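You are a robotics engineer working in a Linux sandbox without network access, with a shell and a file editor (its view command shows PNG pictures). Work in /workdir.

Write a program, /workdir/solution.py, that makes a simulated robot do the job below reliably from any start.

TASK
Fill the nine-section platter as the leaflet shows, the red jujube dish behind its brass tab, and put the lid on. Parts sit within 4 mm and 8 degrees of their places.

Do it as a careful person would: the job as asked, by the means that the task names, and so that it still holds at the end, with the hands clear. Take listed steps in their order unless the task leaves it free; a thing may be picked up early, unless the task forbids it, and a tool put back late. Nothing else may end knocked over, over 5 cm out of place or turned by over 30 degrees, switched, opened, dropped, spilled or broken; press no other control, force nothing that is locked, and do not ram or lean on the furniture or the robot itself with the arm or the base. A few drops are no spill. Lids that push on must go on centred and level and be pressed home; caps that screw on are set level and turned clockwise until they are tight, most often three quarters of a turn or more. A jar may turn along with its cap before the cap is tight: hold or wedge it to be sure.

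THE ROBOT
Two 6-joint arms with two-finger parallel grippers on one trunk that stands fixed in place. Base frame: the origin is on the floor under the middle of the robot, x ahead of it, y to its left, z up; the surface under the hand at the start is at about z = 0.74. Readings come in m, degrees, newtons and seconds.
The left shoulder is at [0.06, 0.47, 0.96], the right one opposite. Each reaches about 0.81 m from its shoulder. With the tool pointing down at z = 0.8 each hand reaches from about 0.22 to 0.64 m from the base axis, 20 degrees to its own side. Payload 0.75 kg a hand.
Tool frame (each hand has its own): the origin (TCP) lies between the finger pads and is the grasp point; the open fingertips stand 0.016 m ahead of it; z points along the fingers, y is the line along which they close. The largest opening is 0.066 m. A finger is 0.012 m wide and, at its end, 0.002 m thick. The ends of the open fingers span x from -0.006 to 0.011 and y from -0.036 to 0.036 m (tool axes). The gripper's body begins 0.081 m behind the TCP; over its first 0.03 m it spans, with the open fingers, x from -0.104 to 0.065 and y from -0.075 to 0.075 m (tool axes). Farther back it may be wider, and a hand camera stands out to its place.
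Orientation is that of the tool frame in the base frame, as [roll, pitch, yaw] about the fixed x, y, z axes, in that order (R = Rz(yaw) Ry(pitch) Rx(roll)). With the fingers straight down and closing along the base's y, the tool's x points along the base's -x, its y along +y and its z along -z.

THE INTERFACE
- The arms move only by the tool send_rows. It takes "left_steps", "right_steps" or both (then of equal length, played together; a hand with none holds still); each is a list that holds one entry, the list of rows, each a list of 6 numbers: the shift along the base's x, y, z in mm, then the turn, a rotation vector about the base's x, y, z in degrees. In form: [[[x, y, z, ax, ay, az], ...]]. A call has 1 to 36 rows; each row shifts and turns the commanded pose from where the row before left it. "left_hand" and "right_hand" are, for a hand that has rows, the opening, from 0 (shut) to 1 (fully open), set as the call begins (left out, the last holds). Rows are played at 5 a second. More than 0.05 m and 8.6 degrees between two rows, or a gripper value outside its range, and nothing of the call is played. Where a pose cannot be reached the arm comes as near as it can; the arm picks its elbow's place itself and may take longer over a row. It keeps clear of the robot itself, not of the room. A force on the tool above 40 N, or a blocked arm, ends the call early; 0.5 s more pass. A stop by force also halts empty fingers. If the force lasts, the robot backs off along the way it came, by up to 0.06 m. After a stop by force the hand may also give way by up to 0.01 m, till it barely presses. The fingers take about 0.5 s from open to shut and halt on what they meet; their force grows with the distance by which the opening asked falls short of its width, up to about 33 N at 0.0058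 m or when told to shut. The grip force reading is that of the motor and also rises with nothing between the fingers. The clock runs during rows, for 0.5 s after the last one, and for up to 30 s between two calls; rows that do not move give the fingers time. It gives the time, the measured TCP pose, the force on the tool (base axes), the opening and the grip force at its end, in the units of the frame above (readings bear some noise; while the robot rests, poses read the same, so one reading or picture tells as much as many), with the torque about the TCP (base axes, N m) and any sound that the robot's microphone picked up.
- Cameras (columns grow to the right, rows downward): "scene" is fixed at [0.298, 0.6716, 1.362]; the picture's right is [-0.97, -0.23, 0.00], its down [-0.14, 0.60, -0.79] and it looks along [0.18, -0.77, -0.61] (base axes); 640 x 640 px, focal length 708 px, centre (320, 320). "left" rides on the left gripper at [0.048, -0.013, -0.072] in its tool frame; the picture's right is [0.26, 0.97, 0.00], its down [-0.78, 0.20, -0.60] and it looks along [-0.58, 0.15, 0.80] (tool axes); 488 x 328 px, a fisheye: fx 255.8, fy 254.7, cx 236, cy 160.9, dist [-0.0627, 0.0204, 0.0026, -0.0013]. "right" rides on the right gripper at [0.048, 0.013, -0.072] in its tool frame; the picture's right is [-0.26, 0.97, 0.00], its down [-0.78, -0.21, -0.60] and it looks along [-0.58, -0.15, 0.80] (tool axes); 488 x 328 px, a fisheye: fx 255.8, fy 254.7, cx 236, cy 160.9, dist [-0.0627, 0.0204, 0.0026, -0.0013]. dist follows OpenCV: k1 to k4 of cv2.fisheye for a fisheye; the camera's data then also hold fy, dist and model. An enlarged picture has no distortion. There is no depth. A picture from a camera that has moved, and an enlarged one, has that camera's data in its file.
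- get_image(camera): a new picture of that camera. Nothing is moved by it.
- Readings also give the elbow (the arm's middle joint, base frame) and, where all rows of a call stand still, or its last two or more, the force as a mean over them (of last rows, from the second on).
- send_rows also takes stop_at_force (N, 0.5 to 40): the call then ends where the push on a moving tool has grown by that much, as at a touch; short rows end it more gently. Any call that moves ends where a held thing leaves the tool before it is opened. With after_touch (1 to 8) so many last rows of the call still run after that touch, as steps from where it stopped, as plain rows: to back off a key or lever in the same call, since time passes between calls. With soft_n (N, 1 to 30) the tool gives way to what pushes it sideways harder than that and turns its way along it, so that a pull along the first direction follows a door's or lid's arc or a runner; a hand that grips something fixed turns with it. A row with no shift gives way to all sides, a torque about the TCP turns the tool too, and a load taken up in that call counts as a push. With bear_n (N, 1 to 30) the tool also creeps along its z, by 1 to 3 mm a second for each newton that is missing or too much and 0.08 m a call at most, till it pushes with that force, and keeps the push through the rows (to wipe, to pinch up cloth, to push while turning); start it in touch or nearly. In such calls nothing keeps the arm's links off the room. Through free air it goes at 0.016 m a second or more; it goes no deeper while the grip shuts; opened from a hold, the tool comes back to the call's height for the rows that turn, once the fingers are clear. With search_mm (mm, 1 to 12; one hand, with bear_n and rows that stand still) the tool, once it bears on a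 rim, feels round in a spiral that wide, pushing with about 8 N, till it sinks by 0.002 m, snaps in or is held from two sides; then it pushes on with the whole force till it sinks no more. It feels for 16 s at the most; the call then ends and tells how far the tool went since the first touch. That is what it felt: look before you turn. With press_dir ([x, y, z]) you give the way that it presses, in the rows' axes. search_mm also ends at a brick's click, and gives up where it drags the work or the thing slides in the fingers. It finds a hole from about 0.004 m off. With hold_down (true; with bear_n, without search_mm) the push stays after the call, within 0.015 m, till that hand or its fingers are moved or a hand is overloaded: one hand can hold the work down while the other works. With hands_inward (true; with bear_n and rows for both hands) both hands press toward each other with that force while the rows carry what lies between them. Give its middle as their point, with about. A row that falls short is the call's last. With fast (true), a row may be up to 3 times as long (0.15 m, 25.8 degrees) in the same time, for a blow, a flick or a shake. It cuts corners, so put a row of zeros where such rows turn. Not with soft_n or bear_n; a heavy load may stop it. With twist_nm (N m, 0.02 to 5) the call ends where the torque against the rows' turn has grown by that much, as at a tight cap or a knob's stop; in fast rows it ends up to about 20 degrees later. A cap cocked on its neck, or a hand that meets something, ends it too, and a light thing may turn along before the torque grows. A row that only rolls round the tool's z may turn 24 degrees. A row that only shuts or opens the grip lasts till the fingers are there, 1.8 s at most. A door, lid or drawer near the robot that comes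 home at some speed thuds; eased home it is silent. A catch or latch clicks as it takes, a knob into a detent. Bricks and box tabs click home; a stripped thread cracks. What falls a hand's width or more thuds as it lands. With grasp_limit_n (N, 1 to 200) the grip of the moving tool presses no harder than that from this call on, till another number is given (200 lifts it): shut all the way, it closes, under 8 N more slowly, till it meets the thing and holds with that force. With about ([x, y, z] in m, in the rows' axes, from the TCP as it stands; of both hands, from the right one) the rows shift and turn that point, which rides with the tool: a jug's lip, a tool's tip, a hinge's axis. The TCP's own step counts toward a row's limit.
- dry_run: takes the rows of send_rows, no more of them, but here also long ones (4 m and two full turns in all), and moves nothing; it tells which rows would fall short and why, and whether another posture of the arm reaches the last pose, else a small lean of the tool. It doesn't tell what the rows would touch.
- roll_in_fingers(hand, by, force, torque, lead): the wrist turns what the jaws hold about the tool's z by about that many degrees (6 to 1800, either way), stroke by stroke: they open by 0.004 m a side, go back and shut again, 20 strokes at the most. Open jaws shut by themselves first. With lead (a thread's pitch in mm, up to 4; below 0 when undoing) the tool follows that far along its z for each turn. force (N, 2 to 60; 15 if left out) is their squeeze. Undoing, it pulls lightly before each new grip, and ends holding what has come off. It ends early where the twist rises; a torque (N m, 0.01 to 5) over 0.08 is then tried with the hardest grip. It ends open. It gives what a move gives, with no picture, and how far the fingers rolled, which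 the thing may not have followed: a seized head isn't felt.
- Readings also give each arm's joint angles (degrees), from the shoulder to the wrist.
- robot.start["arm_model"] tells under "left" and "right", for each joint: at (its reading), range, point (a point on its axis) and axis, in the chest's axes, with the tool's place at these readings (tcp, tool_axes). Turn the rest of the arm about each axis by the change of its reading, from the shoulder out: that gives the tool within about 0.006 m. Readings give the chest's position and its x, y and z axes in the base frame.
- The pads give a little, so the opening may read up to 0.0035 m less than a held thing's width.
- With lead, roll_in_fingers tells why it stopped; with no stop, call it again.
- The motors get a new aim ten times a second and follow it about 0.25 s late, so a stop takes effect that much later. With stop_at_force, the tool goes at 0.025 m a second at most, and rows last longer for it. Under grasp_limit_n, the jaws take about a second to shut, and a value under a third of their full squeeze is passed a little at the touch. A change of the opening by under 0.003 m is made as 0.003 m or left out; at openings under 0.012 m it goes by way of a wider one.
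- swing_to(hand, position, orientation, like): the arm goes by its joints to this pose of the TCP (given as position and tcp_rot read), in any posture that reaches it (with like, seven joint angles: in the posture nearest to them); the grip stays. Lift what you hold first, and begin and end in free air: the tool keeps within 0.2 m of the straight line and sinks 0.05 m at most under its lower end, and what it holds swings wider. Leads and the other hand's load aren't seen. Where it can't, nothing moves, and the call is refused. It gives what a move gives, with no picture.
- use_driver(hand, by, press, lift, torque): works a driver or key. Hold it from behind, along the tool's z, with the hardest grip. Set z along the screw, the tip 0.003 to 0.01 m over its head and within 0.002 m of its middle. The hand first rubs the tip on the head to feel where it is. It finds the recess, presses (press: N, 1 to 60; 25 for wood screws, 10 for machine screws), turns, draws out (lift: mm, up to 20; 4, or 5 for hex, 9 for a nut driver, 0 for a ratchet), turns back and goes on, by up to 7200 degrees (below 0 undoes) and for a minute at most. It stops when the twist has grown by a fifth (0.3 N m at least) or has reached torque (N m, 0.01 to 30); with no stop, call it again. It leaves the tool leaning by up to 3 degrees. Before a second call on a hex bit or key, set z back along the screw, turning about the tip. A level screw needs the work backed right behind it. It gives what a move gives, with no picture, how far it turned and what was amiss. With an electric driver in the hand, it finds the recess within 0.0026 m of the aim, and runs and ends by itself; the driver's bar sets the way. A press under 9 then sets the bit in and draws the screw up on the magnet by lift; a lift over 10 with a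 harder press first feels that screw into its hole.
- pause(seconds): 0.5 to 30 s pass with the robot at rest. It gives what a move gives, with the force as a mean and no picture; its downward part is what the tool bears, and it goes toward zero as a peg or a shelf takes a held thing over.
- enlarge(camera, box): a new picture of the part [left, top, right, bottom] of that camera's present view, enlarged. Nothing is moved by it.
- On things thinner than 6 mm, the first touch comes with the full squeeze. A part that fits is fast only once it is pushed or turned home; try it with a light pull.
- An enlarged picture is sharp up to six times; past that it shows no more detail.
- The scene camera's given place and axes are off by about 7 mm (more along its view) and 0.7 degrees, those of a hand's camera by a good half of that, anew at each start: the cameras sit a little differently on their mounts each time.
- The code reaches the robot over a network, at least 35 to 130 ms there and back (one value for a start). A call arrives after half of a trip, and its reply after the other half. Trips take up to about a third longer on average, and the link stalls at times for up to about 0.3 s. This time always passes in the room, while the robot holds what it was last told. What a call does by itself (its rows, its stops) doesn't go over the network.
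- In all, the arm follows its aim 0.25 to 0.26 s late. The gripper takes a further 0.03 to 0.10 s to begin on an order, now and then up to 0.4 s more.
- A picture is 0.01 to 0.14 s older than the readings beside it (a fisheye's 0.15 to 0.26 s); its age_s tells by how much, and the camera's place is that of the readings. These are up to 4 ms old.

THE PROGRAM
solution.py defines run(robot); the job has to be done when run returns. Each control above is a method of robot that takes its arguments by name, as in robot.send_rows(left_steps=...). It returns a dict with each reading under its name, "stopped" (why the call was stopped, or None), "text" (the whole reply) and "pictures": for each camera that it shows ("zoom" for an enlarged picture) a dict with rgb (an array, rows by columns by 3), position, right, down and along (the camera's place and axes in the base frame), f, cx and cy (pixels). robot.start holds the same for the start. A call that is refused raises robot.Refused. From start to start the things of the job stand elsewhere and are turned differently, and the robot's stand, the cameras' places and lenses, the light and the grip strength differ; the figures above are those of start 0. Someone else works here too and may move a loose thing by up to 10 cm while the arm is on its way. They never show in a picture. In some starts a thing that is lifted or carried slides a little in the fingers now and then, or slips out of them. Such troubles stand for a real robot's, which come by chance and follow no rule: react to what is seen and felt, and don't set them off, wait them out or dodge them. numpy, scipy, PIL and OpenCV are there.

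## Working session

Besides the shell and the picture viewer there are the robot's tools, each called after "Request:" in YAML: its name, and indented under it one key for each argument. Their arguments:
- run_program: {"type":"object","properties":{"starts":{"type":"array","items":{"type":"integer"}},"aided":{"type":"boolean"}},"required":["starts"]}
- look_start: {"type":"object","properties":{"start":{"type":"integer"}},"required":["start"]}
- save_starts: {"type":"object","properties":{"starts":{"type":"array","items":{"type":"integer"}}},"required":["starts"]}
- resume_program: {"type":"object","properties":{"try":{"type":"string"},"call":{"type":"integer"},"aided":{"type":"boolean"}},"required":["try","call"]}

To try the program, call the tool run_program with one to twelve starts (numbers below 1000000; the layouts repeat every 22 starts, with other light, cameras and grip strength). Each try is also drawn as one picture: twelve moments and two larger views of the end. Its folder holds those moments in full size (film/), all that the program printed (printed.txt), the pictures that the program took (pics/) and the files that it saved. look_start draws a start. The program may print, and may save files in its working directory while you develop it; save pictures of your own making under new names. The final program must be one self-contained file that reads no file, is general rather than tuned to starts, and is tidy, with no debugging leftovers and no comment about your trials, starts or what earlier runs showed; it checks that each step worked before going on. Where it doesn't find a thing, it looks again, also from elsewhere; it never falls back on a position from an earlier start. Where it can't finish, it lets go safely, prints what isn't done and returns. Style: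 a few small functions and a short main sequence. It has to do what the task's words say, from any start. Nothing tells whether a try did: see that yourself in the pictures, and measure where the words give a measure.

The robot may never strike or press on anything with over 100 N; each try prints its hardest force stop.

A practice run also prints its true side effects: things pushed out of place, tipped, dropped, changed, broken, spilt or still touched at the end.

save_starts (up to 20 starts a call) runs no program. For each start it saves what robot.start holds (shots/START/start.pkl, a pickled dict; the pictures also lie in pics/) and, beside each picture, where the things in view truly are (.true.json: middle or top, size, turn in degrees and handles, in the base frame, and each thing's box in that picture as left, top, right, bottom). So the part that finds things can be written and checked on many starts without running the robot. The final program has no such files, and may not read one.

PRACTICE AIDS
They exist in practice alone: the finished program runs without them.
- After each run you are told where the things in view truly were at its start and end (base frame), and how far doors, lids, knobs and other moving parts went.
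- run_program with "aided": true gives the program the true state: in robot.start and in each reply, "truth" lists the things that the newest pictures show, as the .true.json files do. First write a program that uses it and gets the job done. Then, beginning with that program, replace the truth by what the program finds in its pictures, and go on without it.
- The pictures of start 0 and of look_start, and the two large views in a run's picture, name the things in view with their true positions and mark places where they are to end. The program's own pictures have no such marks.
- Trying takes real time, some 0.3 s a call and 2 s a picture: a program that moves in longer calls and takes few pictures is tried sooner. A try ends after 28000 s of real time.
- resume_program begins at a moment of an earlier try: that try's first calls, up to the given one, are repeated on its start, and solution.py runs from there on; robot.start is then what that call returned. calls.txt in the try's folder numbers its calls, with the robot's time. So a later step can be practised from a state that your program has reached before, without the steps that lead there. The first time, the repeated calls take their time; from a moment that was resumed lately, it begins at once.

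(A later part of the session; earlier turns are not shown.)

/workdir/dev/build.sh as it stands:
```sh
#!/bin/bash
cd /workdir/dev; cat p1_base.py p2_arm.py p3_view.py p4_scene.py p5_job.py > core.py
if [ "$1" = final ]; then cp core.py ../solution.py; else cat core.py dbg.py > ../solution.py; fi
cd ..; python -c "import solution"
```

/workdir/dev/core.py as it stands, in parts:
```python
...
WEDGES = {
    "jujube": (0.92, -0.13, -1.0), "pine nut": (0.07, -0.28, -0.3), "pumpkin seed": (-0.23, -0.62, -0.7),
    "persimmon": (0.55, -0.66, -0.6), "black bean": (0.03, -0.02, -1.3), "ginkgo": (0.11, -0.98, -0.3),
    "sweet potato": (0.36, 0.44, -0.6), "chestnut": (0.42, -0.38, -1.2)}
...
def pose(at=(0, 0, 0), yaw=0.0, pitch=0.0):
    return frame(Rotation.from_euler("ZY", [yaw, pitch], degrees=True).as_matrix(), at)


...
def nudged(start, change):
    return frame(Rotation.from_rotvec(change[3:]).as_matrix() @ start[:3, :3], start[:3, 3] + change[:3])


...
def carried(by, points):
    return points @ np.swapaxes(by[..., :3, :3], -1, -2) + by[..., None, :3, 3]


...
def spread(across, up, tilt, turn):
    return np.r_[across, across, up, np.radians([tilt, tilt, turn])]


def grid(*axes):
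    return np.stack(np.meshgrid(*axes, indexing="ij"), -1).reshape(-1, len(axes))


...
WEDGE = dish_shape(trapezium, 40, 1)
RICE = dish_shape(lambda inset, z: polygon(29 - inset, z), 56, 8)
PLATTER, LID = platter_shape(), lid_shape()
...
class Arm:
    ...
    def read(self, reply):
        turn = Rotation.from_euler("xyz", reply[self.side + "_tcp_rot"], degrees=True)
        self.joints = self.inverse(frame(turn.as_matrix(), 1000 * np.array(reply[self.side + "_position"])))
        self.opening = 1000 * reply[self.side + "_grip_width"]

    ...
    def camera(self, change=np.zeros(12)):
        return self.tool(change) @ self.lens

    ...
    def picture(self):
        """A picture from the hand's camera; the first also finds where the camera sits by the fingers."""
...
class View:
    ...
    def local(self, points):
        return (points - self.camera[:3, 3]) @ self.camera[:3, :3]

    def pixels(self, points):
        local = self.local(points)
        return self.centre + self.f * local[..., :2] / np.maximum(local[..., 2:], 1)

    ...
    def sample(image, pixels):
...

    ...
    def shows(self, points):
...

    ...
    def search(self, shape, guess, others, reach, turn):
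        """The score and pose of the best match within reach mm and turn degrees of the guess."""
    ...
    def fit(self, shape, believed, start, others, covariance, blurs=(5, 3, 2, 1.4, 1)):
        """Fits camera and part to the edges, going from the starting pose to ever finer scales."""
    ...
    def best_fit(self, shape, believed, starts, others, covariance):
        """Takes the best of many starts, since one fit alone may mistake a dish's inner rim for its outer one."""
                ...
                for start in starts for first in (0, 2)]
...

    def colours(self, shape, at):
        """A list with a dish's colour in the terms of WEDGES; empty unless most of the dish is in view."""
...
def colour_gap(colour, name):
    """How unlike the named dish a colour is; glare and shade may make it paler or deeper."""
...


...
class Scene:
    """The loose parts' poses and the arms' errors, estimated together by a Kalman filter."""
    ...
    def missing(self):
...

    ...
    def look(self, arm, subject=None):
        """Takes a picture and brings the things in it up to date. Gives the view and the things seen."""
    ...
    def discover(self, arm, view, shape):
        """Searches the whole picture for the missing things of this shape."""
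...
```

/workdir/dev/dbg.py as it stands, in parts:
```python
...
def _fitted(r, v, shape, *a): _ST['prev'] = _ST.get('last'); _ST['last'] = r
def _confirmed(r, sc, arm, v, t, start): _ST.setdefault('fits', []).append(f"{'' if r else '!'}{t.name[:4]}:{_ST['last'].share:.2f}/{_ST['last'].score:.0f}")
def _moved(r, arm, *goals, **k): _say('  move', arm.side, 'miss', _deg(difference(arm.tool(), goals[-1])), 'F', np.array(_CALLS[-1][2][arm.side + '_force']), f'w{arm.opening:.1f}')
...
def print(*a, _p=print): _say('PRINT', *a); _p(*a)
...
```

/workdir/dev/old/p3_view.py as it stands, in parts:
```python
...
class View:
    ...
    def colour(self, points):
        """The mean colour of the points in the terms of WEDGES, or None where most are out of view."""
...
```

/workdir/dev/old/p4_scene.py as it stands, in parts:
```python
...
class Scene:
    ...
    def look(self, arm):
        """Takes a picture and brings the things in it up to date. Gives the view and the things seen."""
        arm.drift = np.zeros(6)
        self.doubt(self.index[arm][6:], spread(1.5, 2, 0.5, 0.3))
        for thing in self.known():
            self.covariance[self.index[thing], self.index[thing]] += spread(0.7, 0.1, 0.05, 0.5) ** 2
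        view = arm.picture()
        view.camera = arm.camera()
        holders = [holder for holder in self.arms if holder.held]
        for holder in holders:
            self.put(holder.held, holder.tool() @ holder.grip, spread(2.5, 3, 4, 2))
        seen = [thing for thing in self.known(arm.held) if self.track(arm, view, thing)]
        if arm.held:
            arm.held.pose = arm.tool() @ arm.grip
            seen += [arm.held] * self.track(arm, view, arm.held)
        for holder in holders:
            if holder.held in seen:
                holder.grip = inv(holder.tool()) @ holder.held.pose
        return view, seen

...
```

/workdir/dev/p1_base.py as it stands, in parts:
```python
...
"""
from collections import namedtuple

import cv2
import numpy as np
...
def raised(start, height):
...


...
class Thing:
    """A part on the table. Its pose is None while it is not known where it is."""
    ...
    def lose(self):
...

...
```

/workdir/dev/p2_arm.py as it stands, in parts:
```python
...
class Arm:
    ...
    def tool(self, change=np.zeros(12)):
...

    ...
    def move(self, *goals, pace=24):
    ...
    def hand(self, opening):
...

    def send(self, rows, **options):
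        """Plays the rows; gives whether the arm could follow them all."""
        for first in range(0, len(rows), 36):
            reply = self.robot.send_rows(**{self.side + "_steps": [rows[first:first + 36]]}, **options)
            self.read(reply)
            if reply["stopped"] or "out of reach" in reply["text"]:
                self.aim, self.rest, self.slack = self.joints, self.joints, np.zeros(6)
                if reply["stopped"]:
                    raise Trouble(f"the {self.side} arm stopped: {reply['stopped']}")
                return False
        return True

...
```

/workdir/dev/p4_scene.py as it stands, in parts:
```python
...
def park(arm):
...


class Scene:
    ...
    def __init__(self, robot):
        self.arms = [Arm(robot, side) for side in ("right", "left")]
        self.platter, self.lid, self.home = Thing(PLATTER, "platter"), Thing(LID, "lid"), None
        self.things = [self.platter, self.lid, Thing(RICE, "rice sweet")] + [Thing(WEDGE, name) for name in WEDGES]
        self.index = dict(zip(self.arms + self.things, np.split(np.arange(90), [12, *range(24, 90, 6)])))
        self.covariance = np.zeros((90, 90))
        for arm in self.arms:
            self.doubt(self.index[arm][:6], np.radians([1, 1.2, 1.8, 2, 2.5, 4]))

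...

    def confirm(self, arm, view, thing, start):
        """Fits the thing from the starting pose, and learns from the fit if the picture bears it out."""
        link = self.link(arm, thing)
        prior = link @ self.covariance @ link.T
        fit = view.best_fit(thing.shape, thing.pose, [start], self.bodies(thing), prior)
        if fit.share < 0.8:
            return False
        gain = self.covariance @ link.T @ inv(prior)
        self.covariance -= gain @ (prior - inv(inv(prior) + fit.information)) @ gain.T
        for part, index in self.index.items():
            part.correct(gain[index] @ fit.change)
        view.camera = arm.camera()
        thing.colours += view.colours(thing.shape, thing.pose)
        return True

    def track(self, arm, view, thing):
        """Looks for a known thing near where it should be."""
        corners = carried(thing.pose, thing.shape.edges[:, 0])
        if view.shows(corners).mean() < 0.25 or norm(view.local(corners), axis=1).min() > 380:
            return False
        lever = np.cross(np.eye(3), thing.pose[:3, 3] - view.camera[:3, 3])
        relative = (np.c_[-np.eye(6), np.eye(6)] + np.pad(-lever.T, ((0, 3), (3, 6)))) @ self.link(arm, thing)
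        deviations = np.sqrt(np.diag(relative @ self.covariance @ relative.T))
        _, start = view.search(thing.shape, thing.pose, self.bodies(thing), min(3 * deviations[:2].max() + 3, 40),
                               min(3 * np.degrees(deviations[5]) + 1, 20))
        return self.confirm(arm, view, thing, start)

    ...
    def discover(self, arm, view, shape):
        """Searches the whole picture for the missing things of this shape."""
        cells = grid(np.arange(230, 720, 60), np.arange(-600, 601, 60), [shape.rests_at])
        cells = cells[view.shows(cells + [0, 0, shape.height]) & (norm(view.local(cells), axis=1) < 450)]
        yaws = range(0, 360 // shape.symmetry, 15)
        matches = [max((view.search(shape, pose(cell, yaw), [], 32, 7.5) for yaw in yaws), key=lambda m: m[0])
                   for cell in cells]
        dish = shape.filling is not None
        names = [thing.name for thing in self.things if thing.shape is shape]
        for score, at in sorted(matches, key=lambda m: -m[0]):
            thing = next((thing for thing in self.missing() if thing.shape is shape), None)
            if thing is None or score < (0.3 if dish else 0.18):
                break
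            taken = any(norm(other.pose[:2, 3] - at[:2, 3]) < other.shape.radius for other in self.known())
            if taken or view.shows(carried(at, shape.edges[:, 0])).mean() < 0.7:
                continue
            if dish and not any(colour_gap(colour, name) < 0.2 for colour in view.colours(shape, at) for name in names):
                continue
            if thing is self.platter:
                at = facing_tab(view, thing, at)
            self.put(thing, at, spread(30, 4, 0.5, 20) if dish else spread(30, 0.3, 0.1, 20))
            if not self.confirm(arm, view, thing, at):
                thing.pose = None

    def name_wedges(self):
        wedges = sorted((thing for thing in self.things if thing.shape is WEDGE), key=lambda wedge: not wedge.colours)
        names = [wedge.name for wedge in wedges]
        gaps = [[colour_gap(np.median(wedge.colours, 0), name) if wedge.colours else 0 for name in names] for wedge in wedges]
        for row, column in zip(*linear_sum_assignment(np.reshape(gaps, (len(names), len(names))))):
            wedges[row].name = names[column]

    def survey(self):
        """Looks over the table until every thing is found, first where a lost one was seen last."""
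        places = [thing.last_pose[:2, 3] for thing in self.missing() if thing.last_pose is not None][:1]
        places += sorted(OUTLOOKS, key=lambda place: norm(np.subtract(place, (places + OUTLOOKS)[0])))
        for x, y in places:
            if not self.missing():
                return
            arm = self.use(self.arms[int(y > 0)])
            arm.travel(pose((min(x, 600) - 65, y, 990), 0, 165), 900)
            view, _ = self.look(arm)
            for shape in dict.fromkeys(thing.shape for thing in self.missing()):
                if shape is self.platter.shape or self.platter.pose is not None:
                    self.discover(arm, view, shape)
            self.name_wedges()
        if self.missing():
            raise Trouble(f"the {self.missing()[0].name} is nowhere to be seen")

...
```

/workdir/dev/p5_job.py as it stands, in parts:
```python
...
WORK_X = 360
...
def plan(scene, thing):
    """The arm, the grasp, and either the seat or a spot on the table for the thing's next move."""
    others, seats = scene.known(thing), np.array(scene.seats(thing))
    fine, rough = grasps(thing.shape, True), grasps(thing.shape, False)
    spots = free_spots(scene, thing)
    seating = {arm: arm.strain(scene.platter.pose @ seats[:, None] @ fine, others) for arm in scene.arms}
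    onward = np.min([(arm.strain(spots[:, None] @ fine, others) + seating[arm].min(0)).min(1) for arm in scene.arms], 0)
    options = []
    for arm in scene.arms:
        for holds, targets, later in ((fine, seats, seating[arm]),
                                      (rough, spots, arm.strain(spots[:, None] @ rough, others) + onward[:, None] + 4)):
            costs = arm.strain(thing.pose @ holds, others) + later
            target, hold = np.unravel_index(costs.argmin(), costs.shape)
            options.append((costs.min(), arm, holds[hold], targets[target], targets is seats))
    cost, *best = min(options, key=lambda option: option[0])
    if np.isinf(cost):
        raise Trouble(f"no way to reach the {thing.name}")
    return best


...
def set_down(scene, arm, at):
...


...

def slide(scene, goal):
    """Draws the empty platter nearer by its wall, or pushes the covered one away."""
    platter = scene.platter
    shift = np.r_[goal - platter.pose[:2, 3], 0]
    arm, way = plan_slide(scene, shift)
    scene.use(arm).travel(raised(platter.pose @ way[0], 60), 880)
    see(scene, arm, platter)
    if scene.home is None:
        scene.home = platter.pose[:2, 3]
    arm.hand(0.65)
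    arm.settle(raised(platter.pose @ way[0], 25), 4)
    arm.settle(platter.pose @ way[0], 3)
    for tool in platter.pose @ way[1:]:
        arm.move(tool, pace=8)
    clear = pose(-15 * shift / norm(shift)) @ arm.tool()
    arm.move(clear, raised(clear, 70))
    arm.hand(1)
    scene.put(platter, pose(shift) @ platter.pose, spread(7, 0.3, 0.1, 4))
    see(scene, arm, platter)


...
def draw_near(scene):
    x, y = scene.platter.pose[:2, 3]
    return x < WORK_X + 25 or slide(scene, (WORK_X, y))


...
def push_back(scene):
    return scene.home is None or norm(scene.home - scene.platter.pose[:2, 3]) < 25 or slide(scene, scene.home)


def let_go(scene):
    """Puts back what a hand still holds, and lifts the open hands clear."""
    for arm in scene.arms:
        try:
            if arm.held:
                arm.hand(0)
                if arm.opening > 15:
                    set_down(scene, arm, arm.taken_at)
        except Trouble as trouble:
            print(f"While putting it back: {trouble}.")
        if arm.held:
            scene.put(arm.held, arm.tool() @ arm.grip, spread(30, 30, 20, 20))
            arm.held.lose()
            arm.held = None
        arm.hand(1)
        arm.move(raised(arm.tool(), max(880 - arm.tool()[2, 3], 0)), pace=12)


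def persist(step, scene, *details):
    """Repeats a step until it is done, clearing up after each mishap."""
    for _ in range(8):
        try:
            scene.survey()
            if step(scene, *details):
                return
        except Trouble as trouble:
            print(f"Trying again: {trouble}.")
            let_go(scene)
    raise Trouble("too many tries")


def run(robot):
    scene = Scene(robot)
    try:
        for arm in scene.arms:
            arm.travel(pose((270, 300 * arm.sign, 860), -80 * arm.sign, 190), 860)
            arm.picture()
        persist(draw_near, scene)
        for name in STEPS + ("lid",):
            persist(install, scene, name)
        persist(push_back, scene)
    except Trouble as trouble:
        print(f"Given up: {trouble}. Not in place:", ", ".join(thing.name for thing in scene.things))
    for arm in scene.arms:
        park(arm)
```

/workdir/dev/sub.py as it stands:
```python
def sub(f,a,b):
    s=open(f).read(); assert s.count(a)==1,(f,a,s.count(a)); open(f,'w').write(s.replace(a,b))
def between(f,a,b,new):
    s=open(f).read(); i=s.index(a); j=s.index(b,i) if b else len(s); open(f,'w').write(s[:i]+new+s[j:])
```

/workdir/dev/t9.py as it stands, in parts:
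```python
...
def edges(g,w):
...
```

```bash
cd /workdir/dev; cat > t30.py <<'E'
# discovery benchmark: replay survey pictures, list all wedge/rice candidates with features and true label
from core import *
import pickle,sys,glob,copy
from multiprocessing import Pool
cv2.setNumThreads(1)
def work(d):
    s,C,sh=pickle.load(open(d+'/log.pkl','rb'))
    class R:
        start=s
        def enlarge(camera,box): return R.cur
    sc=Scene(R); out=[]; n=-1
    L=open(d+'/log.txt').read().split('\n')
    last=int(next((l for l in L if 'SURVEY' in l),'[0 p9]').split(' p')[1].split(']')[0])
    for k,kw,o in C:
        if k!='enlarge':
            for a in sc.arms: a.read(o)
            continue
        n+=1; arm=next(a for a in sc.arms if a.side==kw['camera']); R.cur=o
        if n<2: arm.picture(); continue
        if n>last: break
        v,_=sc.look(arm)
        for sh_ in (PLATTER,LID):
            if any(t.shape is sh_ for t in sc.missing()): sc.discover(arm,v,sh_)
        if sc.platter.pose is None: continue
        T=[t for t in o['truth'] if t['name'].endswith(' dish')]
        for shape in (WEDGE,RICE):
            cells = grid(np.arange(230, 720, 60), np.arange(-600, 601, 60), [shape.rests_at])
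            cells = cells[v.shows(cells + [0, 0, shape.height]) & (norm(v.local(cells), axis=1) < 450)]
            M=[max((v.search(shape, pose(c, y), [], 32, 7.5) for y in range(0,360//shape.symmetry,15)), key=lambda m: m[0]) for c in cells]
            done=[]
            for score,at in sorted(M,key=lambda m:-m[0]):
                if score<0.26: break
                vis=v.shows(carried(at, shape.edges[:, 0])).mean()
                if vis<0.7 or any(norm(at[:2,3]-p)<15 for p in done): continue
                done.append(at[:2,3])
                dev=np.r_[spread(3,3,1,1),spread(30,4,.5,20)]
                f=v.best_fit(shape,at,[at],[],np.diag(dev**2)); A=nudged(at,f.change[6:])
                t=min(T,key=lambda t:norm(1000*np.array(t['centre'][:2])-A[:2,3]))
                e=norm(1000*np.array(t['centre'][:2])-A[:2,3]); p=360/shape.symmetry
                dy=(np.degrees(np.arctan2(A[1,0],A[0,0]))-t['yaw']+90+p/2)%p-p/2
                ok=e<25 and abs(dy)<15 and (t['name'][:4]=='rice')==(shape is RICE)
                P=carried(at,shape.filling); S=v.shows(P); col=v.sample(v.image,v.pixels(P))
                out.append(dict(run=d.split('/')[-1],pic=n,rice=shape is RICE,search=score,vis=vis,share=f.share,score=f.score,ok=ok,name=t['name'][:-5],e=e,dy=dy,at=at,A=A,cam=v.camera.copy(),col=v.colours(shape,at),cols=col,S=S,dist=norm(v.local(A[:3,3]))))
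        for sh_ in (RICE,WEDGE):
            if any(t.shape is sh_ for t in sc.missing()): sc.discover(arm,v,sh_)
    return out
if __name__=='__main__':
    D=[d for r in('008','009','010','011') for d in sorted(glob.glob(f'/workdir/runs/{r}_start*'))]
    with Pool(2) as p: O=sum(p.map(work,D,1),[])
    pickle.dump(O,open('disc.pkl','wb')); print(len(O),sum(o['ok'] for o in O))
E
time OMP_NUM_THREADS=1 python t30.py
```

```text
1751 297
real	4m54.821s
user	9m19.431s
sys	0m1.733s
```

```bash
cd /workdir/dev; cat > t31.py <<'E'
from core import *
import pickle
np.set_printoptions(precision=2,suppress=True,linewidth=200)
O=pickle.load(open('disc.pkl','rb'))
for o in O:
    names=['rice sweet'] if o['rice'] else list(WEDGES)
    o['gap']=min([colour_gap(c,n) for c in o['col'] for n in names]+[9])
    if o['col']: o['best']=min(names,key=lambda n:colour_gap(o['col'][0],n))
    sh=RICE if o['rice'] else WEDGE
    # colour by sector
    ang=np.arctan2(sh.filling[:,1],sh.filling[:,0]); sec=((ang+np.pi)/(2*np.pi)*6).astype(int)%6
    cs=[]
    for k in range(6):
        m=(sec==k)&o['S']
        if m.sum()>8: r,g,b=o['cols'][m].mean(0)+1; cs.append(np.log([r/g,b/g,r+g+b]))
    cs=np.array(cs)
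    o['var']=norm((cs-np.median(cs,0))*[1,1,0.3],axis=1).max() if len(cs) else 9
for rice in (0,1):
    T=[o for o in O if o['ok'] and o['rice']==rice]; F=[o for o in O if not o['ok'] and o['rice']==rice]
    print('rice',rice,len(T),len(F))
    for k in ('search','share','score','gap','var','dist'):
        print(' ',k,'true',np.percentile([o[k] for o in T],[0,2,5,10,25,50,75,90,95,100]))
    F=[o for o in F if o['search']>=.3 and o['gap']<.2 and o['share']>=.8]
    print(' false passing now',len(F),'misnamed true',sum(o.get('best',o['name'])!=o['name'] for o in T))
    for o in sorted(F,key=lambda o:-o['share'])[:30]: print('   ',o['run'],o['pic'],*[f"{k} {o[k]:.2f}" for k in('search','share','score','gap','var','vis')],f"e{o['e']:.0f} dy{o['dy']:.0f}",o['name'],'|',o['best'],o['A'][:2,3].round())
E
python t31.py
```

```text
rice 0 268 972
  search true [0.27 0.28 0.31 0.34 0.39 0.42 0.45 0.47 0.49 0.52]
  share true [0.77 0.89 0.95 0.97 0.98 1.   1.   1.   1.   1.  ]
  score true [ 5.17  8.43  8.96  9.69 11.79 14.7  20.1  25.01 29.21 31.75]
  gap true [0.01 0.01 0.02 0.02 0.04 0.05 0.07 0.08 0.1  9.  ]
  var true [0.02 0.02 0.02 0.02 0.04 0.07 0.1  0.14 0.17 0.44]
  dist true [297.33 307.63 311.69 315.76 334.44 360.62 387.88 418.18 433.01 467.69]
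 false passing now 314 misnamed true 0
    008_start0 2 search 0.41 share 1.00 score 26.15 gap 0.18 var 0.39 vis 1.00 e181 dy176 ginkgo | jujube [465. -39.]
    008_start1 2 search 0.40 share 1.00 score 22.68 gap 0.19 var 0.43 vis 1.00 e199 dy-12 persimmon | jujube [470. -35.]
    008_start2 5 search 0.36 share 1.00 score 9.62 gap 0.07 var 0.91 vis 1.00 e185 dy-12 persimmon | jujube [443. -91.]
    009_start3 5 search 0.31 share 1.00 score 9.22 gap 0.20 var 0.24 vis 0.88 e200 dy121 persimmon | chestnut [440. -46.]
    009_start4 2 search 0.35 share 1.00 score 19.20 gap 0.09 var 0.16 vis 0.75 e178 dy-50 ginkgo | jujube [487. -17.]
    009_start4 4 search 0.42 share 1.00 score 20.96 gap 0.10 var 0.18 vis 1.00 e160 dy-51 ginkgo | jujube [478.  -2.]
    009_start7 3 search 0.34 share 1.00 score 15.87 gap 0.06 var 0.13 vis 0.75 e121 dy90 pine nut | jujube [ 537. -117.]
    009_start8 2 search 0.38 share 1.00 score 18.80 gap 0.16 var 0.50 vis 1.00 e200 dy1 pine nut | jujube [502.  11.]
    010_start8 2 search 0.39 share 1.00 score 18.66 gap 0.09 var 0.54 vis 1.00 e200 dy1 pine nut | jujube [501.  10.]
    011_start14 2 search 0.40 share 1.00 score 18.69 gap 0.09 var 0.60 vis 1.00 e174 dy-2 persimmon | jujube [506.  -3.]
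    009_start4 4 search 0.40 share 0.99 score 25.25 gap 0.16 var 0.52 vis 0.88 e192 dy-3 persimmon | jujube [463. -41.]
    009_start7 4 search 0.42 share 0.99 score 23.41 gap 0.15 var 0.62 vis 1.00 e196 dy-4 ginkgo | jujube [467. -33.]
    009_start8 3 search 0.41 share 0.98 score 20.57 gap 0.07 var 0.14 vis 1.00 e125 dy89 pine nut | jujube [563. -56.]
    009_start7 2 search 0.41 share 0.98 score 24.93 gap 0.15 var 0.46 vis 1.00 e189 dy-3 pine nut | jujube [471. -49.]
    009_start2 2 search 0.41 share 0.98 score 24.07 gap 0.17 var 0.36 vis 1.00 e190 dy2 ginkgo | chestnut [454. -78.]
    008_start1 4 search 0.45 share 0.98 score 20.89 gap 0.14 var 0.14 vis 1.00 e149 dy-54 jujube | jujube [487.  16.]
    011_start3 4 search 0.35 share 0.98 score 19.28 gap 0.12 var 0.71 vis 0.75 e201 dy1 ginkgo | jujube [470. -37.]
    008_start0 4 search 0.42 share 0.98 score 21.24 gap 0.13 var 0.17 vis 1.00 e145 dy129 ginkgo | jujube [481.   2.]
    011_start4 4 search 0.42 share 0.98 score 21.05 gap 0.09 var 0.18 vis 1.00 e161 dy-51 ginkgo | jujube [479.  -2.]
    011_start14 4 search 0.40 share 0.98 score 17.04 gap 0.12 var 0.19 vis 1.00 e148 dy39 persimmon | jujube [510. -30.]
    010_start8 2 search 0.41 share 0.98 score 15.98 gap 0.14 var 0.16 vis 1.00 e158 dy44 pine nut | jujube [521. -28.]
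    010_start8 4 search 0.39 share 0.98 score 18.85 gap 0.06 var 0.61 vis 1.00 e198 dy2 ginkgo | jujube [504.  17.]
    008_start2 4 search 0.39 share 0.98 score 12.65 gap 0.16 var 0.12 vis 1.00 e128 dy-88 jujube | jujube [508. -23.]
    008_start1 3 search 0.33 share 0.98 score 14.72 gap 0.05 var 0.13 vis 0.75 e124 dy88 pine nut | jujube [ 530. -106.]
    011_start14 4 search 0.40 share 0.98 score 16.31 gap 0.10 var 0.64 vis 1.00 e182 dy-6 persimmon | jujube [502.   5.]
    009_start6 2 search 0.40 share 0.98 score 16.80 gap 0.14 var 0.60 vis 1.00 e187 dy-3 persimmon | jujube [495. -94.]
    011_start6 2 search 0.40 share 0.98 score 17.07 gap 0.16 var 0.57 vis 1.00 e187 dy-3 persimmon | jujube [496. -93.]
    008_start0 2 search 0.30 share 0.97 score 11.83 gap 0.07 var 0.10 vis 0.94 e28 dy112 pine nut | pine nut [ 530. -213.]
    008_start0 5 search 0.39 share 0.97 score 8.06 gap 0.19 var 0.29 vis 1.00 e149 dy168 persimmon | jujube [457. -86.]
    009_start2 5 search 0.40 share 0.97 score 7.47 gap 0.13 var 0.29 vis 1.00 e147 dy161 persimmon | jujube [ 449. -131.]
rice 1 29 482
  search true [0.27 0.29 0.31 0.32 0.34 0.36 0.38 0.38 0.38 0.38]
  share true [0.9  0.91 0.92 0.93 0.93 0.97 0.97 1.   1.   1.  ]
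  score true [ 6.3   6.59  7.01  7.94  8.48  9.76 10.43 10.71 10.97 16.74]
  gap true [0.01 0.01 0.01 0.01 0.01 0.02 0.03 0.05 0.05 0.05]
  var true [0.02 0.02 0.02 0.02 0.02 0.03 0.04 0.05 0.05 0.06]
  dist true [384.38 384.94 385.46 386.35 398.55 412.42 420.05 444.41 448.   449.67]
 false passing now 8 misnamed true 0
    009_start8 3 search 0.34 share 0.88 score 9.37 gap 0.20 var 0.33 vis 1.00 e246 dy6 sweet potato | rice sweet [ 635. -419.]
    009_start4 6 search 0.34 share 0.87 score 6.74 gap 0.18 var 0.37 vis 0.97 e197 dy5 sweet potato | rice sweet [ 574. -446.]
    011_start14 6 search 0.30 share 0.87 score 6.77 gap 0.13 var 0.10 vis 1.00 e219 dy18 sweet potato | rice sweet [ 644. -391.]
    011_start14 3 search 0.31 share 0.85 score 9.00 gap 0.19 var 0.37 vis 0.97 e268 dy-20 pine nut | rice sweet [ 618. -441.]
    009_start7 6 search 0.33 share 0.83 score 6.11 gap 0.15 var 0.19 vis 0.97 e205 dy-15 sweet potato | rice sweet [ 609. -436.]
    011_start4 6 search 0.33 share 0.83 score 7.42 gap 0.18 var 0.37 vis 1.00 e198 dy5 sweet potato | rice sweet [ 576. -447.]
    010_start8 3 search 0.34 share 0.80 score 8.94 gap 0.20 var 0.36 vis 1.00 e249 dy8 sweet potato | rice sweet [ 635. -421.]
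    011_start14 6 search 0.33 share 0.80 score 7.36 gap 0.13 var 0.16 vis 1.00 e260 dy-13 pine nut | rice sweet [ 612. -433.]
```

```bash
cd /workdir/dev; cat >> t31.py <<'E'
print('=====')
import functools
@functools.cache
def plat(run):
    s,C,sh=pickle.load(open(f'../runs/{run}/log.pkl','rb')); t=next(t for k,kw,o in C if k=='enlarge' for t in o['truth'] if t['name'][:5]=='eight'); return 1000*np.array(t['centre'][:2])
F=[o for o in O if not o['ok'] and not o['rice'] and norm(o['at'][:2,3]-plat(o['run']))>122 and o['search']>=.3 and o['gap']<.2 and o['share']>=.8]
near=[o for o in F if o['e']<45]; far=[o for o in F if o['e']>=45]
for nm,G in (('near',near),('far',far)):
    print(nm,len(G))
    for o in sorted(G,key=lambda o:-o['share'])[:14]: print('   ',o['run'],o['pic'],*[f"{k} {o[k]:.2f}" for k in('search','share','score','gap','var','vis')],f"e{o['e']:.0f} dy{o['dy']:.0f}",o['name'][:4],'|',o['best'][:4],o['A'][:2,3].round())
T=[o for o in O if o['ok'] and not o['rice']]
for sh,g,va in((.9,.14,.25),(.92,.13,.2),(.93,.12,.2),(.9,.12,.18)):
    f=lambda G:sum(o['share']>=sh and o['gap']<g and o['var']<va and o['search']>=.3 for o in G)
    print(sh,g,va,f(T),'/',len(T),f(near),f(far))
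E
python t31.py | sed -n '/=====/,$p'
```

```text
=====
near 24
    008_start0 2 search 0.30 share 0.97 score 11.83 gap 0.07 var 0.10 vis 0.94 e28 dy112 pine | pine [ 530. -213.]
    011_start14 3 search 0.31 share 0.96 score 15.87 gap 0.05 var 0.05 vis 1.00 e20 dy-114 pine | pine [ 571. -193.]
    009_start6 4 search 0.31 share 0.95 score 5.33 gap 0.13 var 0.33 vis 0.75 e7 dy-104 blac | blac [662. 218.]
    011_start6 6 search 0.31 share 0.93 score 8.24 gap 0.06 var 0.06 vis 0.88 e12 dy115 pine | pine [ 567. -272.]
    009_start6 7 search 0.33 share 0.92 score 7.40 gap 0.15 var 0.37 vis 1.00 e16 dy-113 blac | ches [653. 218.]
    011_start14 7 search 0.33 share 0.90 score 6.24 gap 0.07 var 0.22 vis 1.00 e20 dy-133 juju | juju [570. 191.]
    011_start6 7 search 0.33 share 0.88 score 7.21 gap 0.14 var 0.38 vis 1.00 e12 dy-113 blac | ches [657. 220.]
    011_start14 7 search 0.31 share 0.87 score 6.33 gap 0.06 var 0.18 vis 1.00 e12 dy-77 ches | pers [586. 325.]
    009_start5 6 search 0.32 share 0.86 score 6.93 gap 0.03 var 0.39 vis 1.00 e19 dy-110 swee | swee [ 626. -265.]
    009_start8 4 search 0.30 share 0.86 score 7.19 gap 0.07 var 0.13 vis 1.00 e11 dy-135 ches | ches [574. 326.]
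    009_start5 3 search 0.32 share 0.85 score 8.63 gap 0.08 var 0.10 vis 1.00 e14 dy-113 swee | swee [ 630. -261.]
    008_start2 5 search 0.31 share 0.85 score 6.90 gap 0.12 var 0.13 vis 0.88 e38 dy-114 pers | pers [ 378. -274.]
    009_start2 5 search 0.31 share 0.85 score 7.00 gap 0.12 var 0.13 vis 0.88 e38 dy-114 pers | pers [ 378. -274.]
    011_start14 3 search 0.32 share 0.84 score 5.67 gap 0.07 var 0.46 vis 1.00 e33 dy80 swee | swee [ 690. -202.]
far 18
    011_start3 3 search 0.31 share 0.96 score 7.80 gap 0.11 var 0.19 vis 1.00 e142 dy16 swee | pine [ 755. -230.]
    008_start1 7 search 0.31 share 0.92 score 6.19 gap 0.17 var 0.04 vis 0.75 e76 dy117 rice | pine [684. 122.]
    009_start3 2 search 0.31 share 0.91 score 5.85 gap 0.01 var 0.13 vis 1.00 e169 dy100 swee | pine [723. -94.]
    011_start3 2 search 0.31 share 0.91 score 5.76 gap 0.01 var 0.13 vis 1.00 e170 dy97 swee | pine [726. -95.]
    008_start0 6 search 0.36 share 0.88 score 6.98 gap 0.12 var 0.31 vis 1.00 e213 dy-43 swee | ches [ 592. -452.]
    011_start4 6 search 0.38 share 0.86 score 5.41 gap 0.15 var 0.26 vis 0.88 e205 dy26 swee | blac [ 601. -459.]
    008_start1 2 search 0.32 share 0.84 score 3.79 gap 0.01 var 0.14 vis 1.00 e153 dy-104 swee | pine [ 734. -129.]
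    008_start1 6 search 0.39 share 0.84 score 5.24 gap 0.14 var 0.22 vis 1.00 e207 dy-43 swee | pine [ 608. -437.]
    009_start8 6 search 0.34 share 0.84 score 5.04 gap 0.08 var 0.40 vis 1.00 e199 dy-41 swee | pine [ 655. -372.]
    009_start10 6 search 0.35 share 0.83 score 6.31 gap 0.11 var 0.29 vis 1.00 e217 dy89 swee | blac [ 594. -431.]
    009_start5 6 search 0.41 share 0.83 score 6.11 gap 0.13 var 0.22 vis 1.00 e198 dy-34 swee | blac [ 618. -446.]
    011_start3 6 search 0.32 share 0.83 score 7.01 gap 0.07 var 0.36 vis 1.00 e202 dy2 pine | pine [ 540. -444.]
    009_start5 2 search 0.30 share 0.83 score 3.67 gap 0.06 var 0.13 vis 1.00 e154 dy-97 swee | pine [ 735. -129.]
    010_start8 6 search 0.35 share 0.83 score 4.72 gap 0.09 var 0.41 vis 1.00 e198 dy-42 swee | pine [ 654. -371.]
0.9 0.14 0.25 242 / 268 4 3
0.92 0.13 0.2 238 / 268 3 1
0.93 0.12 0.2 235 / 268 2 1
0.9 0.12 0.18 235 / 268 3 2
```

```bash
cd /workdir/dev; for d in ../runs/008* ../runs/010* ../runs/011*; do echo $d; grep "PRINT T" $d/log.txt | cut -c1-130 | uniq -f2 | head -5; done; python - <<'E'
import sys; sys.path.insert(0,'.')
from core import *
import pickle
np.set_printoptions(precision=2,suppress=True)
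O=[o for o in pickle.load(open('disc.pkl','rb')) if o['ok'] and o['col'] and not o['rice']]
for n in WEDGES:
    G=np.array([[colour_gap(o['col'][0],m) for m in WEDGES] for o in O if o['name']==n]); i=list(WEDGES).index(n)
    own=G[:,i].copy(); G[:,i]=9
    print(n,len(G),'own max',own.max().round(2),'rival',list(WEDGES)[G.min(0).argmin()],G.min().round(2),'margin',(G.min(1)-own).min().round(2),'search',np.percentile([o['search'] for o in O if o['name']==n],[0,20,50]),'share',np.percentile([o['share'] for o in O if o['name']==n],[0,20,50]))
E
```

```text
../runs/008_start0
../runs/008_start1
../runs/008_start2
[33 p11] PRINT Trying again: the persimmon is not where it should be.
[80 p26] PRINT Trying again: the pumpkin seed is not where it should be.
[341 p102] PRINT Trying again: the fingers missed the black bean.
[364 p105] PRINT Trying again: the black bean is not where it should be.
../runs/010_start8
../runs/011_start10
[23 p9] PRINT Trying again: the platter is not where it should be.
[174 p58] PRINT Trying again: the left arm stopped: stopped in row 6 (left hand): the held thing left the tool; the commanded pose
../runs/011_start14
[23 p9] PRINT Trying again: the platter is not where it should be.
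[119 p39] PRINT Trying again: the left arm stopped: stopped in row 7 (left hand): the held thing left the tool; the commanded pose
[151 p48] PRINT Trying again: no way to reach the chestnut.
../runs/011_start2
[37 p11] PRINT Trying again: the persimmon is not where it should be.
../runs/011_start3
[20 p8] PRINT Trying again: the platter is not where it should be.
[61 p20] PRINT Trying again: no way to reach the pumpkin seed.
../runs/011_start4
[39 p11] PRINT Trying again: the right arm stopped: stopped in row 6 (right hand): the held thing left the tool; the commanded pos
[74 p22] PRINT Trying again: the pumpkin seed is not where it should be.
../runs/011_start6
jujube 41 own max 0.12 rival chestnut 0.49 margin 0.45 search [0.31 0.41 0.44] share [0.94 0.98 1.  ]
pine nut 47 own max 0.08 rival pumpkin seed 0.22 margin 0.16 search [0.33 0.41 0.42] share [0.96 1.   1.  ]
pumpkin seed 28 own max 0.06 rival ginkgo 0.24 margin 0.19 search [0.27 0.31 0.37] share [0.88 0.98 0.98]
persimmon 33 own max 0.13 rival chestnut 0.18 margin 0.12 search [0.27 0.33 0.38] share [0.77 0.98 1.  ]
black bean 17 own max 0.08 rival pine nut 0.24 margin 0.23 search [0.49 0.49 0.5 ] share [1. 1. 1.]
ginkgo 39 own max 0.08 rival pumpkin seed 0.45 margin 0.4 search [0.36 0.41 0.44] share [0.98 1.   1.  ]
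sweet potato 28 own max 0.12 rival black bean 0.42 margin 0.38 search [0.27 0.4  0.42] share [0.93 0.95 0.99]
chestnut 32 own max 0.05 rival persimmon 0.11 margin 0.06 search [0.37 0.41 0.43] share [0.86 0.95 1.  ]
```

```bash
cd /workdir/dev; python - <<'E'
from sub import *
sub('p1_base.py','from collections import namedtuple\n','from collections import namedtuple\nfrom contextlib import suppress\n')
sub('p4_scene.py','def confirm(self, arm, view, thing, start):','def confirm(self, arm, view, thing, start, share):')
sub('p4_scene.py','''        if fit.share < 0.8:
            return False
        gain''','''        if fit.share < share:
            return False
        gain''')
sub('p4_scene.py','return self.confirm(arm, view, thing, start)','return self.confirm(arm, view, thing, start, 0.8)')
sub('p4_scene.py','colour_gap(colour, name) < 0.2 for','colour_gap(colour, name) < 0.15 for')
sub('p4_scene.py','if not self.confirm(arm, view, thing, at):','if not self.confirm(arm, view, thing, at, 0.92):')
between('p4_scene.py','    def name_wedges(self):','    def survey(self):','''    def name_wedges(self):
        """Names the wedge dishes by colour. If two claim one name, those seen only once are sought anew."""
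        wedges = [thing for thing in self.things if thing.shape is WEDGE]
        names = [wedge.name for wedge in wedges]
        gaps = np.zeros((len(names), len(names)))
        for row, wedge in zip(gaps, wedges):
            row[:] = [colour_gap(np.median(wedge.colours, 0), name) for name in names] if wedge.colours else 0
        rows, columns = linear_sum_assignment(gaps)
        for wedge, column in zip(wedges, columns):
            wedge.name = names[column]
            if len(wedge.colours) == 1 and gaps[rows, columns].max() > 0.2:
                wedge.lose()

''')
sub('p5_job.py','''    if np.isinf(cost):
        raise''','''    if np.isinf(cost):
        thing.lose()
        raise''')
sub('p5_job.py','''def slide(scene, goal):
    """Draws the empty platter nearer by its wall, or pushes the covered one away."""
    platter = scene.platter
    shift = np.r_[goal - platter.pose[:2, 3], 0]
''','''def slide(scene, x):
    """Draws the empty platter nearer by its wall, or pushes the covered one away."""
    platter = scene.platter
    shift = np.array([x - platter.pose[0, 3], 0, 0])
''')
sub('p5_job.py','''    if scene.home is None:
        scene.home = platter.pose[:2, 3]
''','''    scene.home_x = scene.home_x or platter.pose[0, 3]
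''')
sub('p4_scene.py','''self.platter, self.lid, self.home = Thing(PLATTER, "platter"), Thing(LID, "lid"), None''','''self.platter, self.lid, self.home_x = Thing(PLATTER, "platter"), Thing(LID, "lid"), 0''')
sub('p5_job.py','''    x, y = scene.platter.pose[:2, 3]
    return x < WORK_X + 25 or slide(scene, (WORK_X, y))''','''    return scene.platter.pose[0, 3] < WORK_X + 25 or slide(scene, WORK_X)''')
sub('p5_job.py','''    return scene.home is None or norm(scene.home - scene.platter.pose[:2, 3]) < 25 or slide(scene, scene.home)''','''    return scene.platter.pose[0, 3] > scene.home_x - 25 or slide(scene, scene.home_x)''')
between('p5_job.py','def let_go(scene):','def persist(','''def let_go(scene):
    """Puts back what a hand still holds, and lifts the open hands clear."""
    for arm in scene.arms:
        with suppress(Trouble):
            if arm.held:
                arm.hand(0)
                if arm.opening > 15:
                    set_down(scene, arm, arm.taken_at)
        if arm.held:
            arm.held.lose()
            arm.held = None
        with suppress(Trouble):
            arm.hand(1)
            arm.move(raised(arm.tool(), max(880 - arm.tool()[2, 3], 0)), pace=12)


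''')
between('p5_job.py','''        print(f"Given up''',None,'''        left = [thing.name for thing in scene.things if thing is not scene.platter]
        print(f"Given up: {trouble}. Not in place: {', '.join(left) or 'the covered platter'}.")
    for arm in scene.arms:
        with suppress(Trouble):
            park(arm)
''')
sub('p2_arm.py','''            reply = self.robot.send_rows(**{self.side + "_steps": [rows[first:first + 36]]}, **options)
            self.read(reply)
''','''            try:
                reply = self.robot.send_rows(**{self.side + "_steps": [rows[first:first + 36]]}, **options)
                self.read(reply)
            except self.robot.Refused as refusal:
                reply = {"stopped": f"refused, {refusal}"}
''')
sub('dbg.py','def _confirmed(r, sc, arm, v, t, start):','def _confirmed(r, sc, arm, v, t, start, share):')
E
grep -n "arm.held.lose" -B3 -A3 p5_job.py; ./build.sh
```

```text
195-                if arm.opening > 15:
196-                    set_down(scene, arm, arm.taken_at)
197-        if arm.held:
198:            arm.held.lose()
199-            arm.held = None
200-        with suppress(Trouble):
201-            arm.hand(1)
```

```bash
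cd /workdir/dev; python - <<'E'
from sub import *
sub('p5_job.py','''            arm.held.lose()
            arm.held = None''','''            arm.held.pose = arm.tool() @ arm.grip
            arm.held.lose()
            arm.held = None''')
E
./build.sh
```

```text
(no output)
```

Request:
run_program:
  starts: [3]
  aided: true

```text
start 3: the program ran to its end; ended at 1042 s after 457 calls; force stops 0; side effects: none; picture: runs/012_start3/film.png
truly, at the start (base frame, m): eight-sided platter middle [0.531, -0.037, 0.757], turned -86.0 degrees; jujube dish middle [0.525, 0.16, 0.767], turned -87.0 degrees; pine nut dish middle [0.535, -0.242, 0.767], turned -92.0 degrees; pumpkin seed dish middle [0.431, 0.27, 0.767], turned -88.0 degrees; persimmon dish middle [0.441, -0.246, 0.767], turned -85.0 degrees; black bean dish middle [0.636, 0.278, 0.767], turned -50.0 degrees; ginkgo dish middle [0.431, 0.16, 0.767], turned -88.0 degrees; sweet potato dish middle [0.613, -0.222, 0.767], turned 82.0 degrees; chestnut dish middle [0.525, 0.27, 0.767], turned -94.0 degrees; rice sweet dish middle [0.619, 0.16, 0.775], turned -88.0 degrees; platter lid middle [0.52, -0.425, 0.779], turned -90.0 degrees; slim dish tray middle [0.535, -0.242, 0.745], turned -88.0 degrees; wide dish tray middle [0.525, 0.215, 0.745], turned -90.0 degrees
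truly, at the end (base frame, m): eight-sided platter middle [0.352, -0.038, 0.757], turned -85.0 degrees; jujube dish middle [0.297, -0.044, 0.769], turned -85.0 degrees; pine nut dish middle [0.32, -0.087, 0.769], turned -40.0 degrees; pumpkin seed dish middle [0.366, -0.1, 0.769], turned 6.0 degrees; persimmon dish middle [0.409, -0.078, 0.769], turned 51.0 degrees; black bean dish middle [0.636, 0.278, 0.767], turned -50.0 degrees; ginkgo dish middle [0.431, 0.16, 0.767], turned -88.0 degrees; sweet potato dish middle [0.684, -0.228, 0.771], turned 88.0 degrees; chestnut dish middle [0.312, 0.002, 0.769], turned -130.0 degrees; rice sweet dish middle [0.619, 0.16, 0.775], turned -88.0 degrees; platter lid middle [0.52, -0.425, 0.779], turned -90.0 degrees; slim dish tray middle [0.535, -0.242, 0.745], turned -88.0 degrees; wide dish tray middle [0.525, 0.215, 0.745], turned -90.0 degrees
Trying again: the right arm stopped: stopped in row 5 (right hand): the held thing left the tool; the commanded pose is now the measured one.
Trying again: the left arm stopped: stopped in row 7 (left hand): the held thing left the tool; the commanded pose is now the measured one.
Trying again: the left arm stopped: stopped in row 6 (left hand): the held thing left the tool; the commanded pose is now the measured one.
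Trying again: the right arm stopped: stopped in row 7 (right hand): the held thing left the tool; the commanded pose is now the measured one.
Trying again: the right arm stopped: stopped in row 7 (right hand): the held thing left the tool; the commanded pose is now the measured one.
Trying again: the sweet potato is nowhere to be seen.
Trying again: the sweet potato is nowhere to be seen.
Trying again: the sweet potato is nowhere to be seen.
Trying again: the sweet potato is nowhere to be seen.
Trying again: the sweet potato is nowhere to be seen.
Trying again: the sweet potato is nowhere to be seen.
Given up: too many tries. Not in place: lid, rice sweet, ginkgo, black bean, sweet potato.
calls 457 pics 160 cpu 209
```

```bash
cd /workdir/dev; cat > slips.py <<'E'
import sys,glob,pickle,numpy as np
np.set_printoptions(precision=0,suppress=True,linewidth=200)
for r in sys.argv[1:]:
  for d in sorted(glob.glob(f'/workdir/runs/{r}_start*')):
    s,C,sh=pickle.load(open(d+'/log.pkl','rb')); L=open(d+'/log.txt').read().split('\n')
    for i,(k,kw,o) in enumerate(C):
        if o.get('stopped') and 'left the tool' in o['stopped']:
            side='left' if 'left_steps' in kw else 'right'
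            name=[l for l in L if 'PLAN' in l and int(l[1:].split()[0])<=i][-1]; nm=' '.join(name.split(' '+side)[0].split()[3:]); nm='platter lid' if nm=='lid' else nm+' dish'
            T=lambda cs:next(((t['centre'],t['yaw'],t['tilt']) for c in cs if c[0]=='enlarge' for t in c[2].get('truth',[]) if t['name']==nm),None)
            b=T(C[i::-1]); a=T(C[i:]); p=next(c[2] for c in C[i-1::-1] if c[0]=='send_rows')
            f=lambda t:t and f"{1000*np.array(t[0])} y{t[1]} t{t[2]}"
            print(d[-11:],i,nm[:5],name.split('turn')[1],'row',o['stopped'].split()[3],'hand moved',1000*(np.array(o[side+'_position'])-p[side+'_position']),f(b),'->',f(a),[l for l in o['text'].split('\n') if 'thud' in l])
E
python slips.py 011 012; grep -n "PRINT\|SURVEY\|PLAN" ../runs/012_start3/log.txt | tail -16 | cut -c1-140
```

```text
011_start10 173 chest  90 lean 0 seat row 6 hand moved [-13. -19.  63.] [524. 266. 792.] y-95.0 t0 -> [528. 263. 767.] y-91.0 t0 []
011_start14 118 jujub  -90 lean -10 seat row 7 hand moved [-1.  0. 25.] [585. 204. 767.] y-84.0 t0 -> [582. 204. 767.] y-85.0 t0 []
/011_start4 38 persi  90 lean 0 seat row 6 hand moved [-1.  0. 25.] [ 431. -230.  767.] y-87.0 t0 -> [ 430. -230.  767.] y-87.0 t0 []
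/012_start3 82 pumpk  -90 lean 17 seat row 5 hand moved [ 3. -9. 67.] [288. 121. 783.] y-89.0 t0 -> [297. 120. 760.] y-70.0 t0 []
/012_start3 151 jujub  -90 lean -10 seat row 7 hand moved [ 0.  1. 23.] [525. 160. 767.] y-87.0 t0 -> [526. 163. 767.] y-87.0 t0 []
/012_start3 195 chest  90 lean 0 seat row 6 hand moved [ 0. -0. 25.] [525. 270. 767.] y-94.0 t0 -> [525. 270. 767.] y-94.0 t0 []
/012_start3 239 sweet  180 lean -10 spot [ 315. -270.] row 7 hand moved [ 1.  1. 26.] [ 613. -222.  767.] y82.0 t0 -> [ 626. -221.  767.] y91.0 t0 []
/012_start3 257 sweet  -0 lean 17 spot [ 315. -300.] row 7 hand moved [-54. -13.  64.] [ 628. -222.  789.] y91.0 t0 -> [ 684. -228.  771.] y88.0 t27 []
244:[196 p59] PRINT Trying again: the left arm stopped: stopped in row 6 (left hand): the held thing left the tool; the commanded pose is no
253:[203 p60] SURVEY ches[530.1 266.4 743. ] [-0.4  0.4 -0.7 -0.8  2.3 -0.5] [-0.5  0.2 -0.3  0.1 -1.2 -8. ]
254:[203 p60] PLAN chestnut left at [530.1 266.4 743. ] turn 90 lean 0 seat
284:[228 p69] PLAN sweet potato right at [ 610.9 -228.8  746.6] turn 180 lean -10 spot [ 315. -270.]
297:[240 p71] PRINT Trying again: the right arm stopped: stopped in row 7 (right hand): the held thing left the tool; the commanded pose is 
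306:[247 p72] SURVEY swee[ 625.7 -228.   744.3] [-0.3  0.4 -0.7 -0.8  2.3 -0.5] [-0.5  0.2 -0.2  0.1 -1.2 -8. ]
307:[247 p72] PLAN sweet potato right at [ 625.7 -228.   744.3] turn -0 lean 17 spot [ 315. -300.]
320:[258 p75] PRINT Trying again: the right arm stopped: stopped in row 7 (right hand): the held thing left the tool; the commanded pose is 
368:[291 p89] PRINT Trying again: the sweet potato is nowhere to be seen.
415:[323 p103] PRINT Trying again: the sweet potato is nowhere to be seen.
462:[355 p117] PRINT Trying again: the sweet potato is nowhere to be seen.
509:[387 p131] PRINT Trying again: the sweet potato is nowhere to be seen.
556:[419 p145] PRINT Trying again: the sweet potato is nowhere to be seen.
603:[451 p159] PRINT Trying again: the sweet potato is nowhere to be seen.
608:[455 p159] PRINT Given up: too many tries. Not in place: lid, rice sweet, ginkgo, black bean, sweet potato.
611:[457 p159] PRINT calls 457 pics 160 cpu 209
```

```bash
cd /workdir/dev; python show.py 012_start3 70,71,73,74,75,76 3 1.0; sed -n 284,326p ../runs/012_start3/log.txt | cut -c1-170
```

```text
[228 p69] PLAN sweet potato right at [ 610.9 -228.8  746.6] turn 180 lean -10 spot [ 315. -270.]
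[229 p69]   move left miss [ 0.9 -4.7 10.2  0.8 -0.5 -0.1] F [ 3.  -2.3  0.4] w66.0
[230 p69]   move right miss [ -1.8  -5.  -25.8   0.2   3.1   0.3] F [1.1 0.4 1. ] w66.0
[231 p69]   move right miss [ 1.5  0.   0.7  0.2 -0.   0.3] F [ 7.1  3.6 -0.7] w66.0
[232 p70] look right plat:1.00/74 swee:1.00/41 EX:0.99/41+4,t0 | plat err[ 1.1 -4.2  0.7]-0 swee err[-1.5 -6.3 -0.8]-0
[233 p70]   move right miss [-2.9 -0.9 -3.1 -0.1  0.6  0. ] F [-3.8 -2.3  0. ] w66.0
[234 p70]   move right miss [-1.  -1.7 -2.5 -0.2  0.2  0.1] F [-3.5 -0.4  0.4] w66.0
[235 p70]   move right miss [-0.3  0.3 -0.1 -0.1 -0.1  0. ] F [-5.4 -2.7  0.2] w66.0
[236 p71] look right plat:0.98/42 swee:1.00/59 EX:1.00/60+1,t0 | plat err[ 1.4 -4.4  0.8]-0 swee err[-1.9 -6.1 -0.9]-0
[237 p71]   move right miss [ 1.  -0.2  4.   0.1 -0.3  0.1] F [ 1.2 -0.5  1.8] w66.0
[238 p71]   move right miss [-0.4 -0.6 -0.6 -0.   0.   0. ] F [-4.1 -1.9  0.8] w66.0
[239 p71]   hand 0 w52.4 32.5
[240 p71] STOPPED stopped in row 7 (right hand): the held thing left the tool; the commanded pose is now the measured one
[240 p71] PRINT Trying again: the right arm stopped: stopped in row 7 (right hand): the held thing left the tool; the commanded pose is now the measured one.
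[241 p71]   hand 0 w0.0 25.3
[242 p71]   hand 1 w66.0 0.1
[243 p71]   move right miss [ 0.8  0.4 -5.4 -0.2  0.5 -0.3] F [-0.1  0.4 -2.4] w66.0
[244 p71]   hand 1 w66.0 0.0
[245 p71]   move left miss [-0.5  2.2 -1.1  0.6  0.  -0. ] F [2.  0.8 0. ] w66.0
[246 p71]   move right miss [ 2.6  2.1  4.3 -1.7  2.3  0. ] F [4.6 3.  1. ] w66.0
[247 p72] look right lid:1.00/42 |
[247 p72] discover swee:0.95/12 missing 0
[247 p72] SURVEY swee[ 625.7 -228.   744.3] [-0.3  0.4 -0.7 -0.8  2.3 -0.5] [-0.5  0.2 -0.2  0.1 -1.2 -8. ]
[247 p72] PLAN sweet potato right at [ 625.7 -228.   744.3] turn -0 lean 17 spot [ 315. -300.]
[248 p72]   move right miss [-4.6 -1.3  1.7  0.1  0.6 -0. ] F [0.8 0.1 0.2] w66.0
[249 p73] look right swee:0.98/45 EX:0.98/46+0,t0 | swee err[-1.4 -7.3 -1.2]-1
[250 p73]   move right miss [-2.5 -0.3 -2.2 -0.1  0.6 -0.1] F [-1.4 -1.1  2. ] w66.0
[251 p73]   move right miss [-0.1  0.  -1.4 -0.1 -0.2 -0. ] F [-4.2 -2.1  0.3] w66.0
[252 p74] look right swee:0.99/56 EX:0.99/56+0,t0 | swee err[-1.7 -7.6 -0.8]-1
[253 p74]   move right miss [-0.  -0.3  3.2  0.1 -0.2  0.1] F [1.1 0.7 1.4] w66.0
[254 p74]   move right miss [-1.2 -0.6 -1.  -0.1  0.3  0.1] F [-6.2 -2.8  1.4] w66.0
[255 p74]   hand 0 w55.4 33.2
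[256 p74]   move right miss [ 0.8  0.4 -2.9  0.   0.3 -0. ] F [ 0.1 -0.2 -3.6] w55.4
[257 p75] look right EX:0.99/44+0,t0 | swee err[-2.4 -7.4  0.1]-1
[257 p75] PICKED sweet potato grip [-1.1  0.6 -1.1 -0.1  0.1  0.6]
[258 p75] STOPPED stopped in row 7 (right hand): the held thing left the tool; the commanded pose is now the measured one
[258 p75] PRINT Trying again: the right arm stopped: stopped in row 7 (right hand): the held thing left the tool; the commanded pose is now the measured one.
[259 p75]   hand 0 w0.0 23.2
[260 p75]   hand 1 w66.0 0.0
[261 p75]   move right miss [-0.6 -0.2 -4.6 -0.1  0.3 -0.1] F [-0.7 -0.3 -1.8] w66.0
[262 p75]   hand 1 w66.0 0.0
[263 p75]   move left miss [-0.1  0.4 -0.1  0.2 -0.1 -0. ] F [1.4 0.  0.2] w66.0
[264 p75]   move right miss [ 2.6  1.7  3.8  0.3  0.2 -0.1] F [3.3 1.9 0.1] w66.0
```

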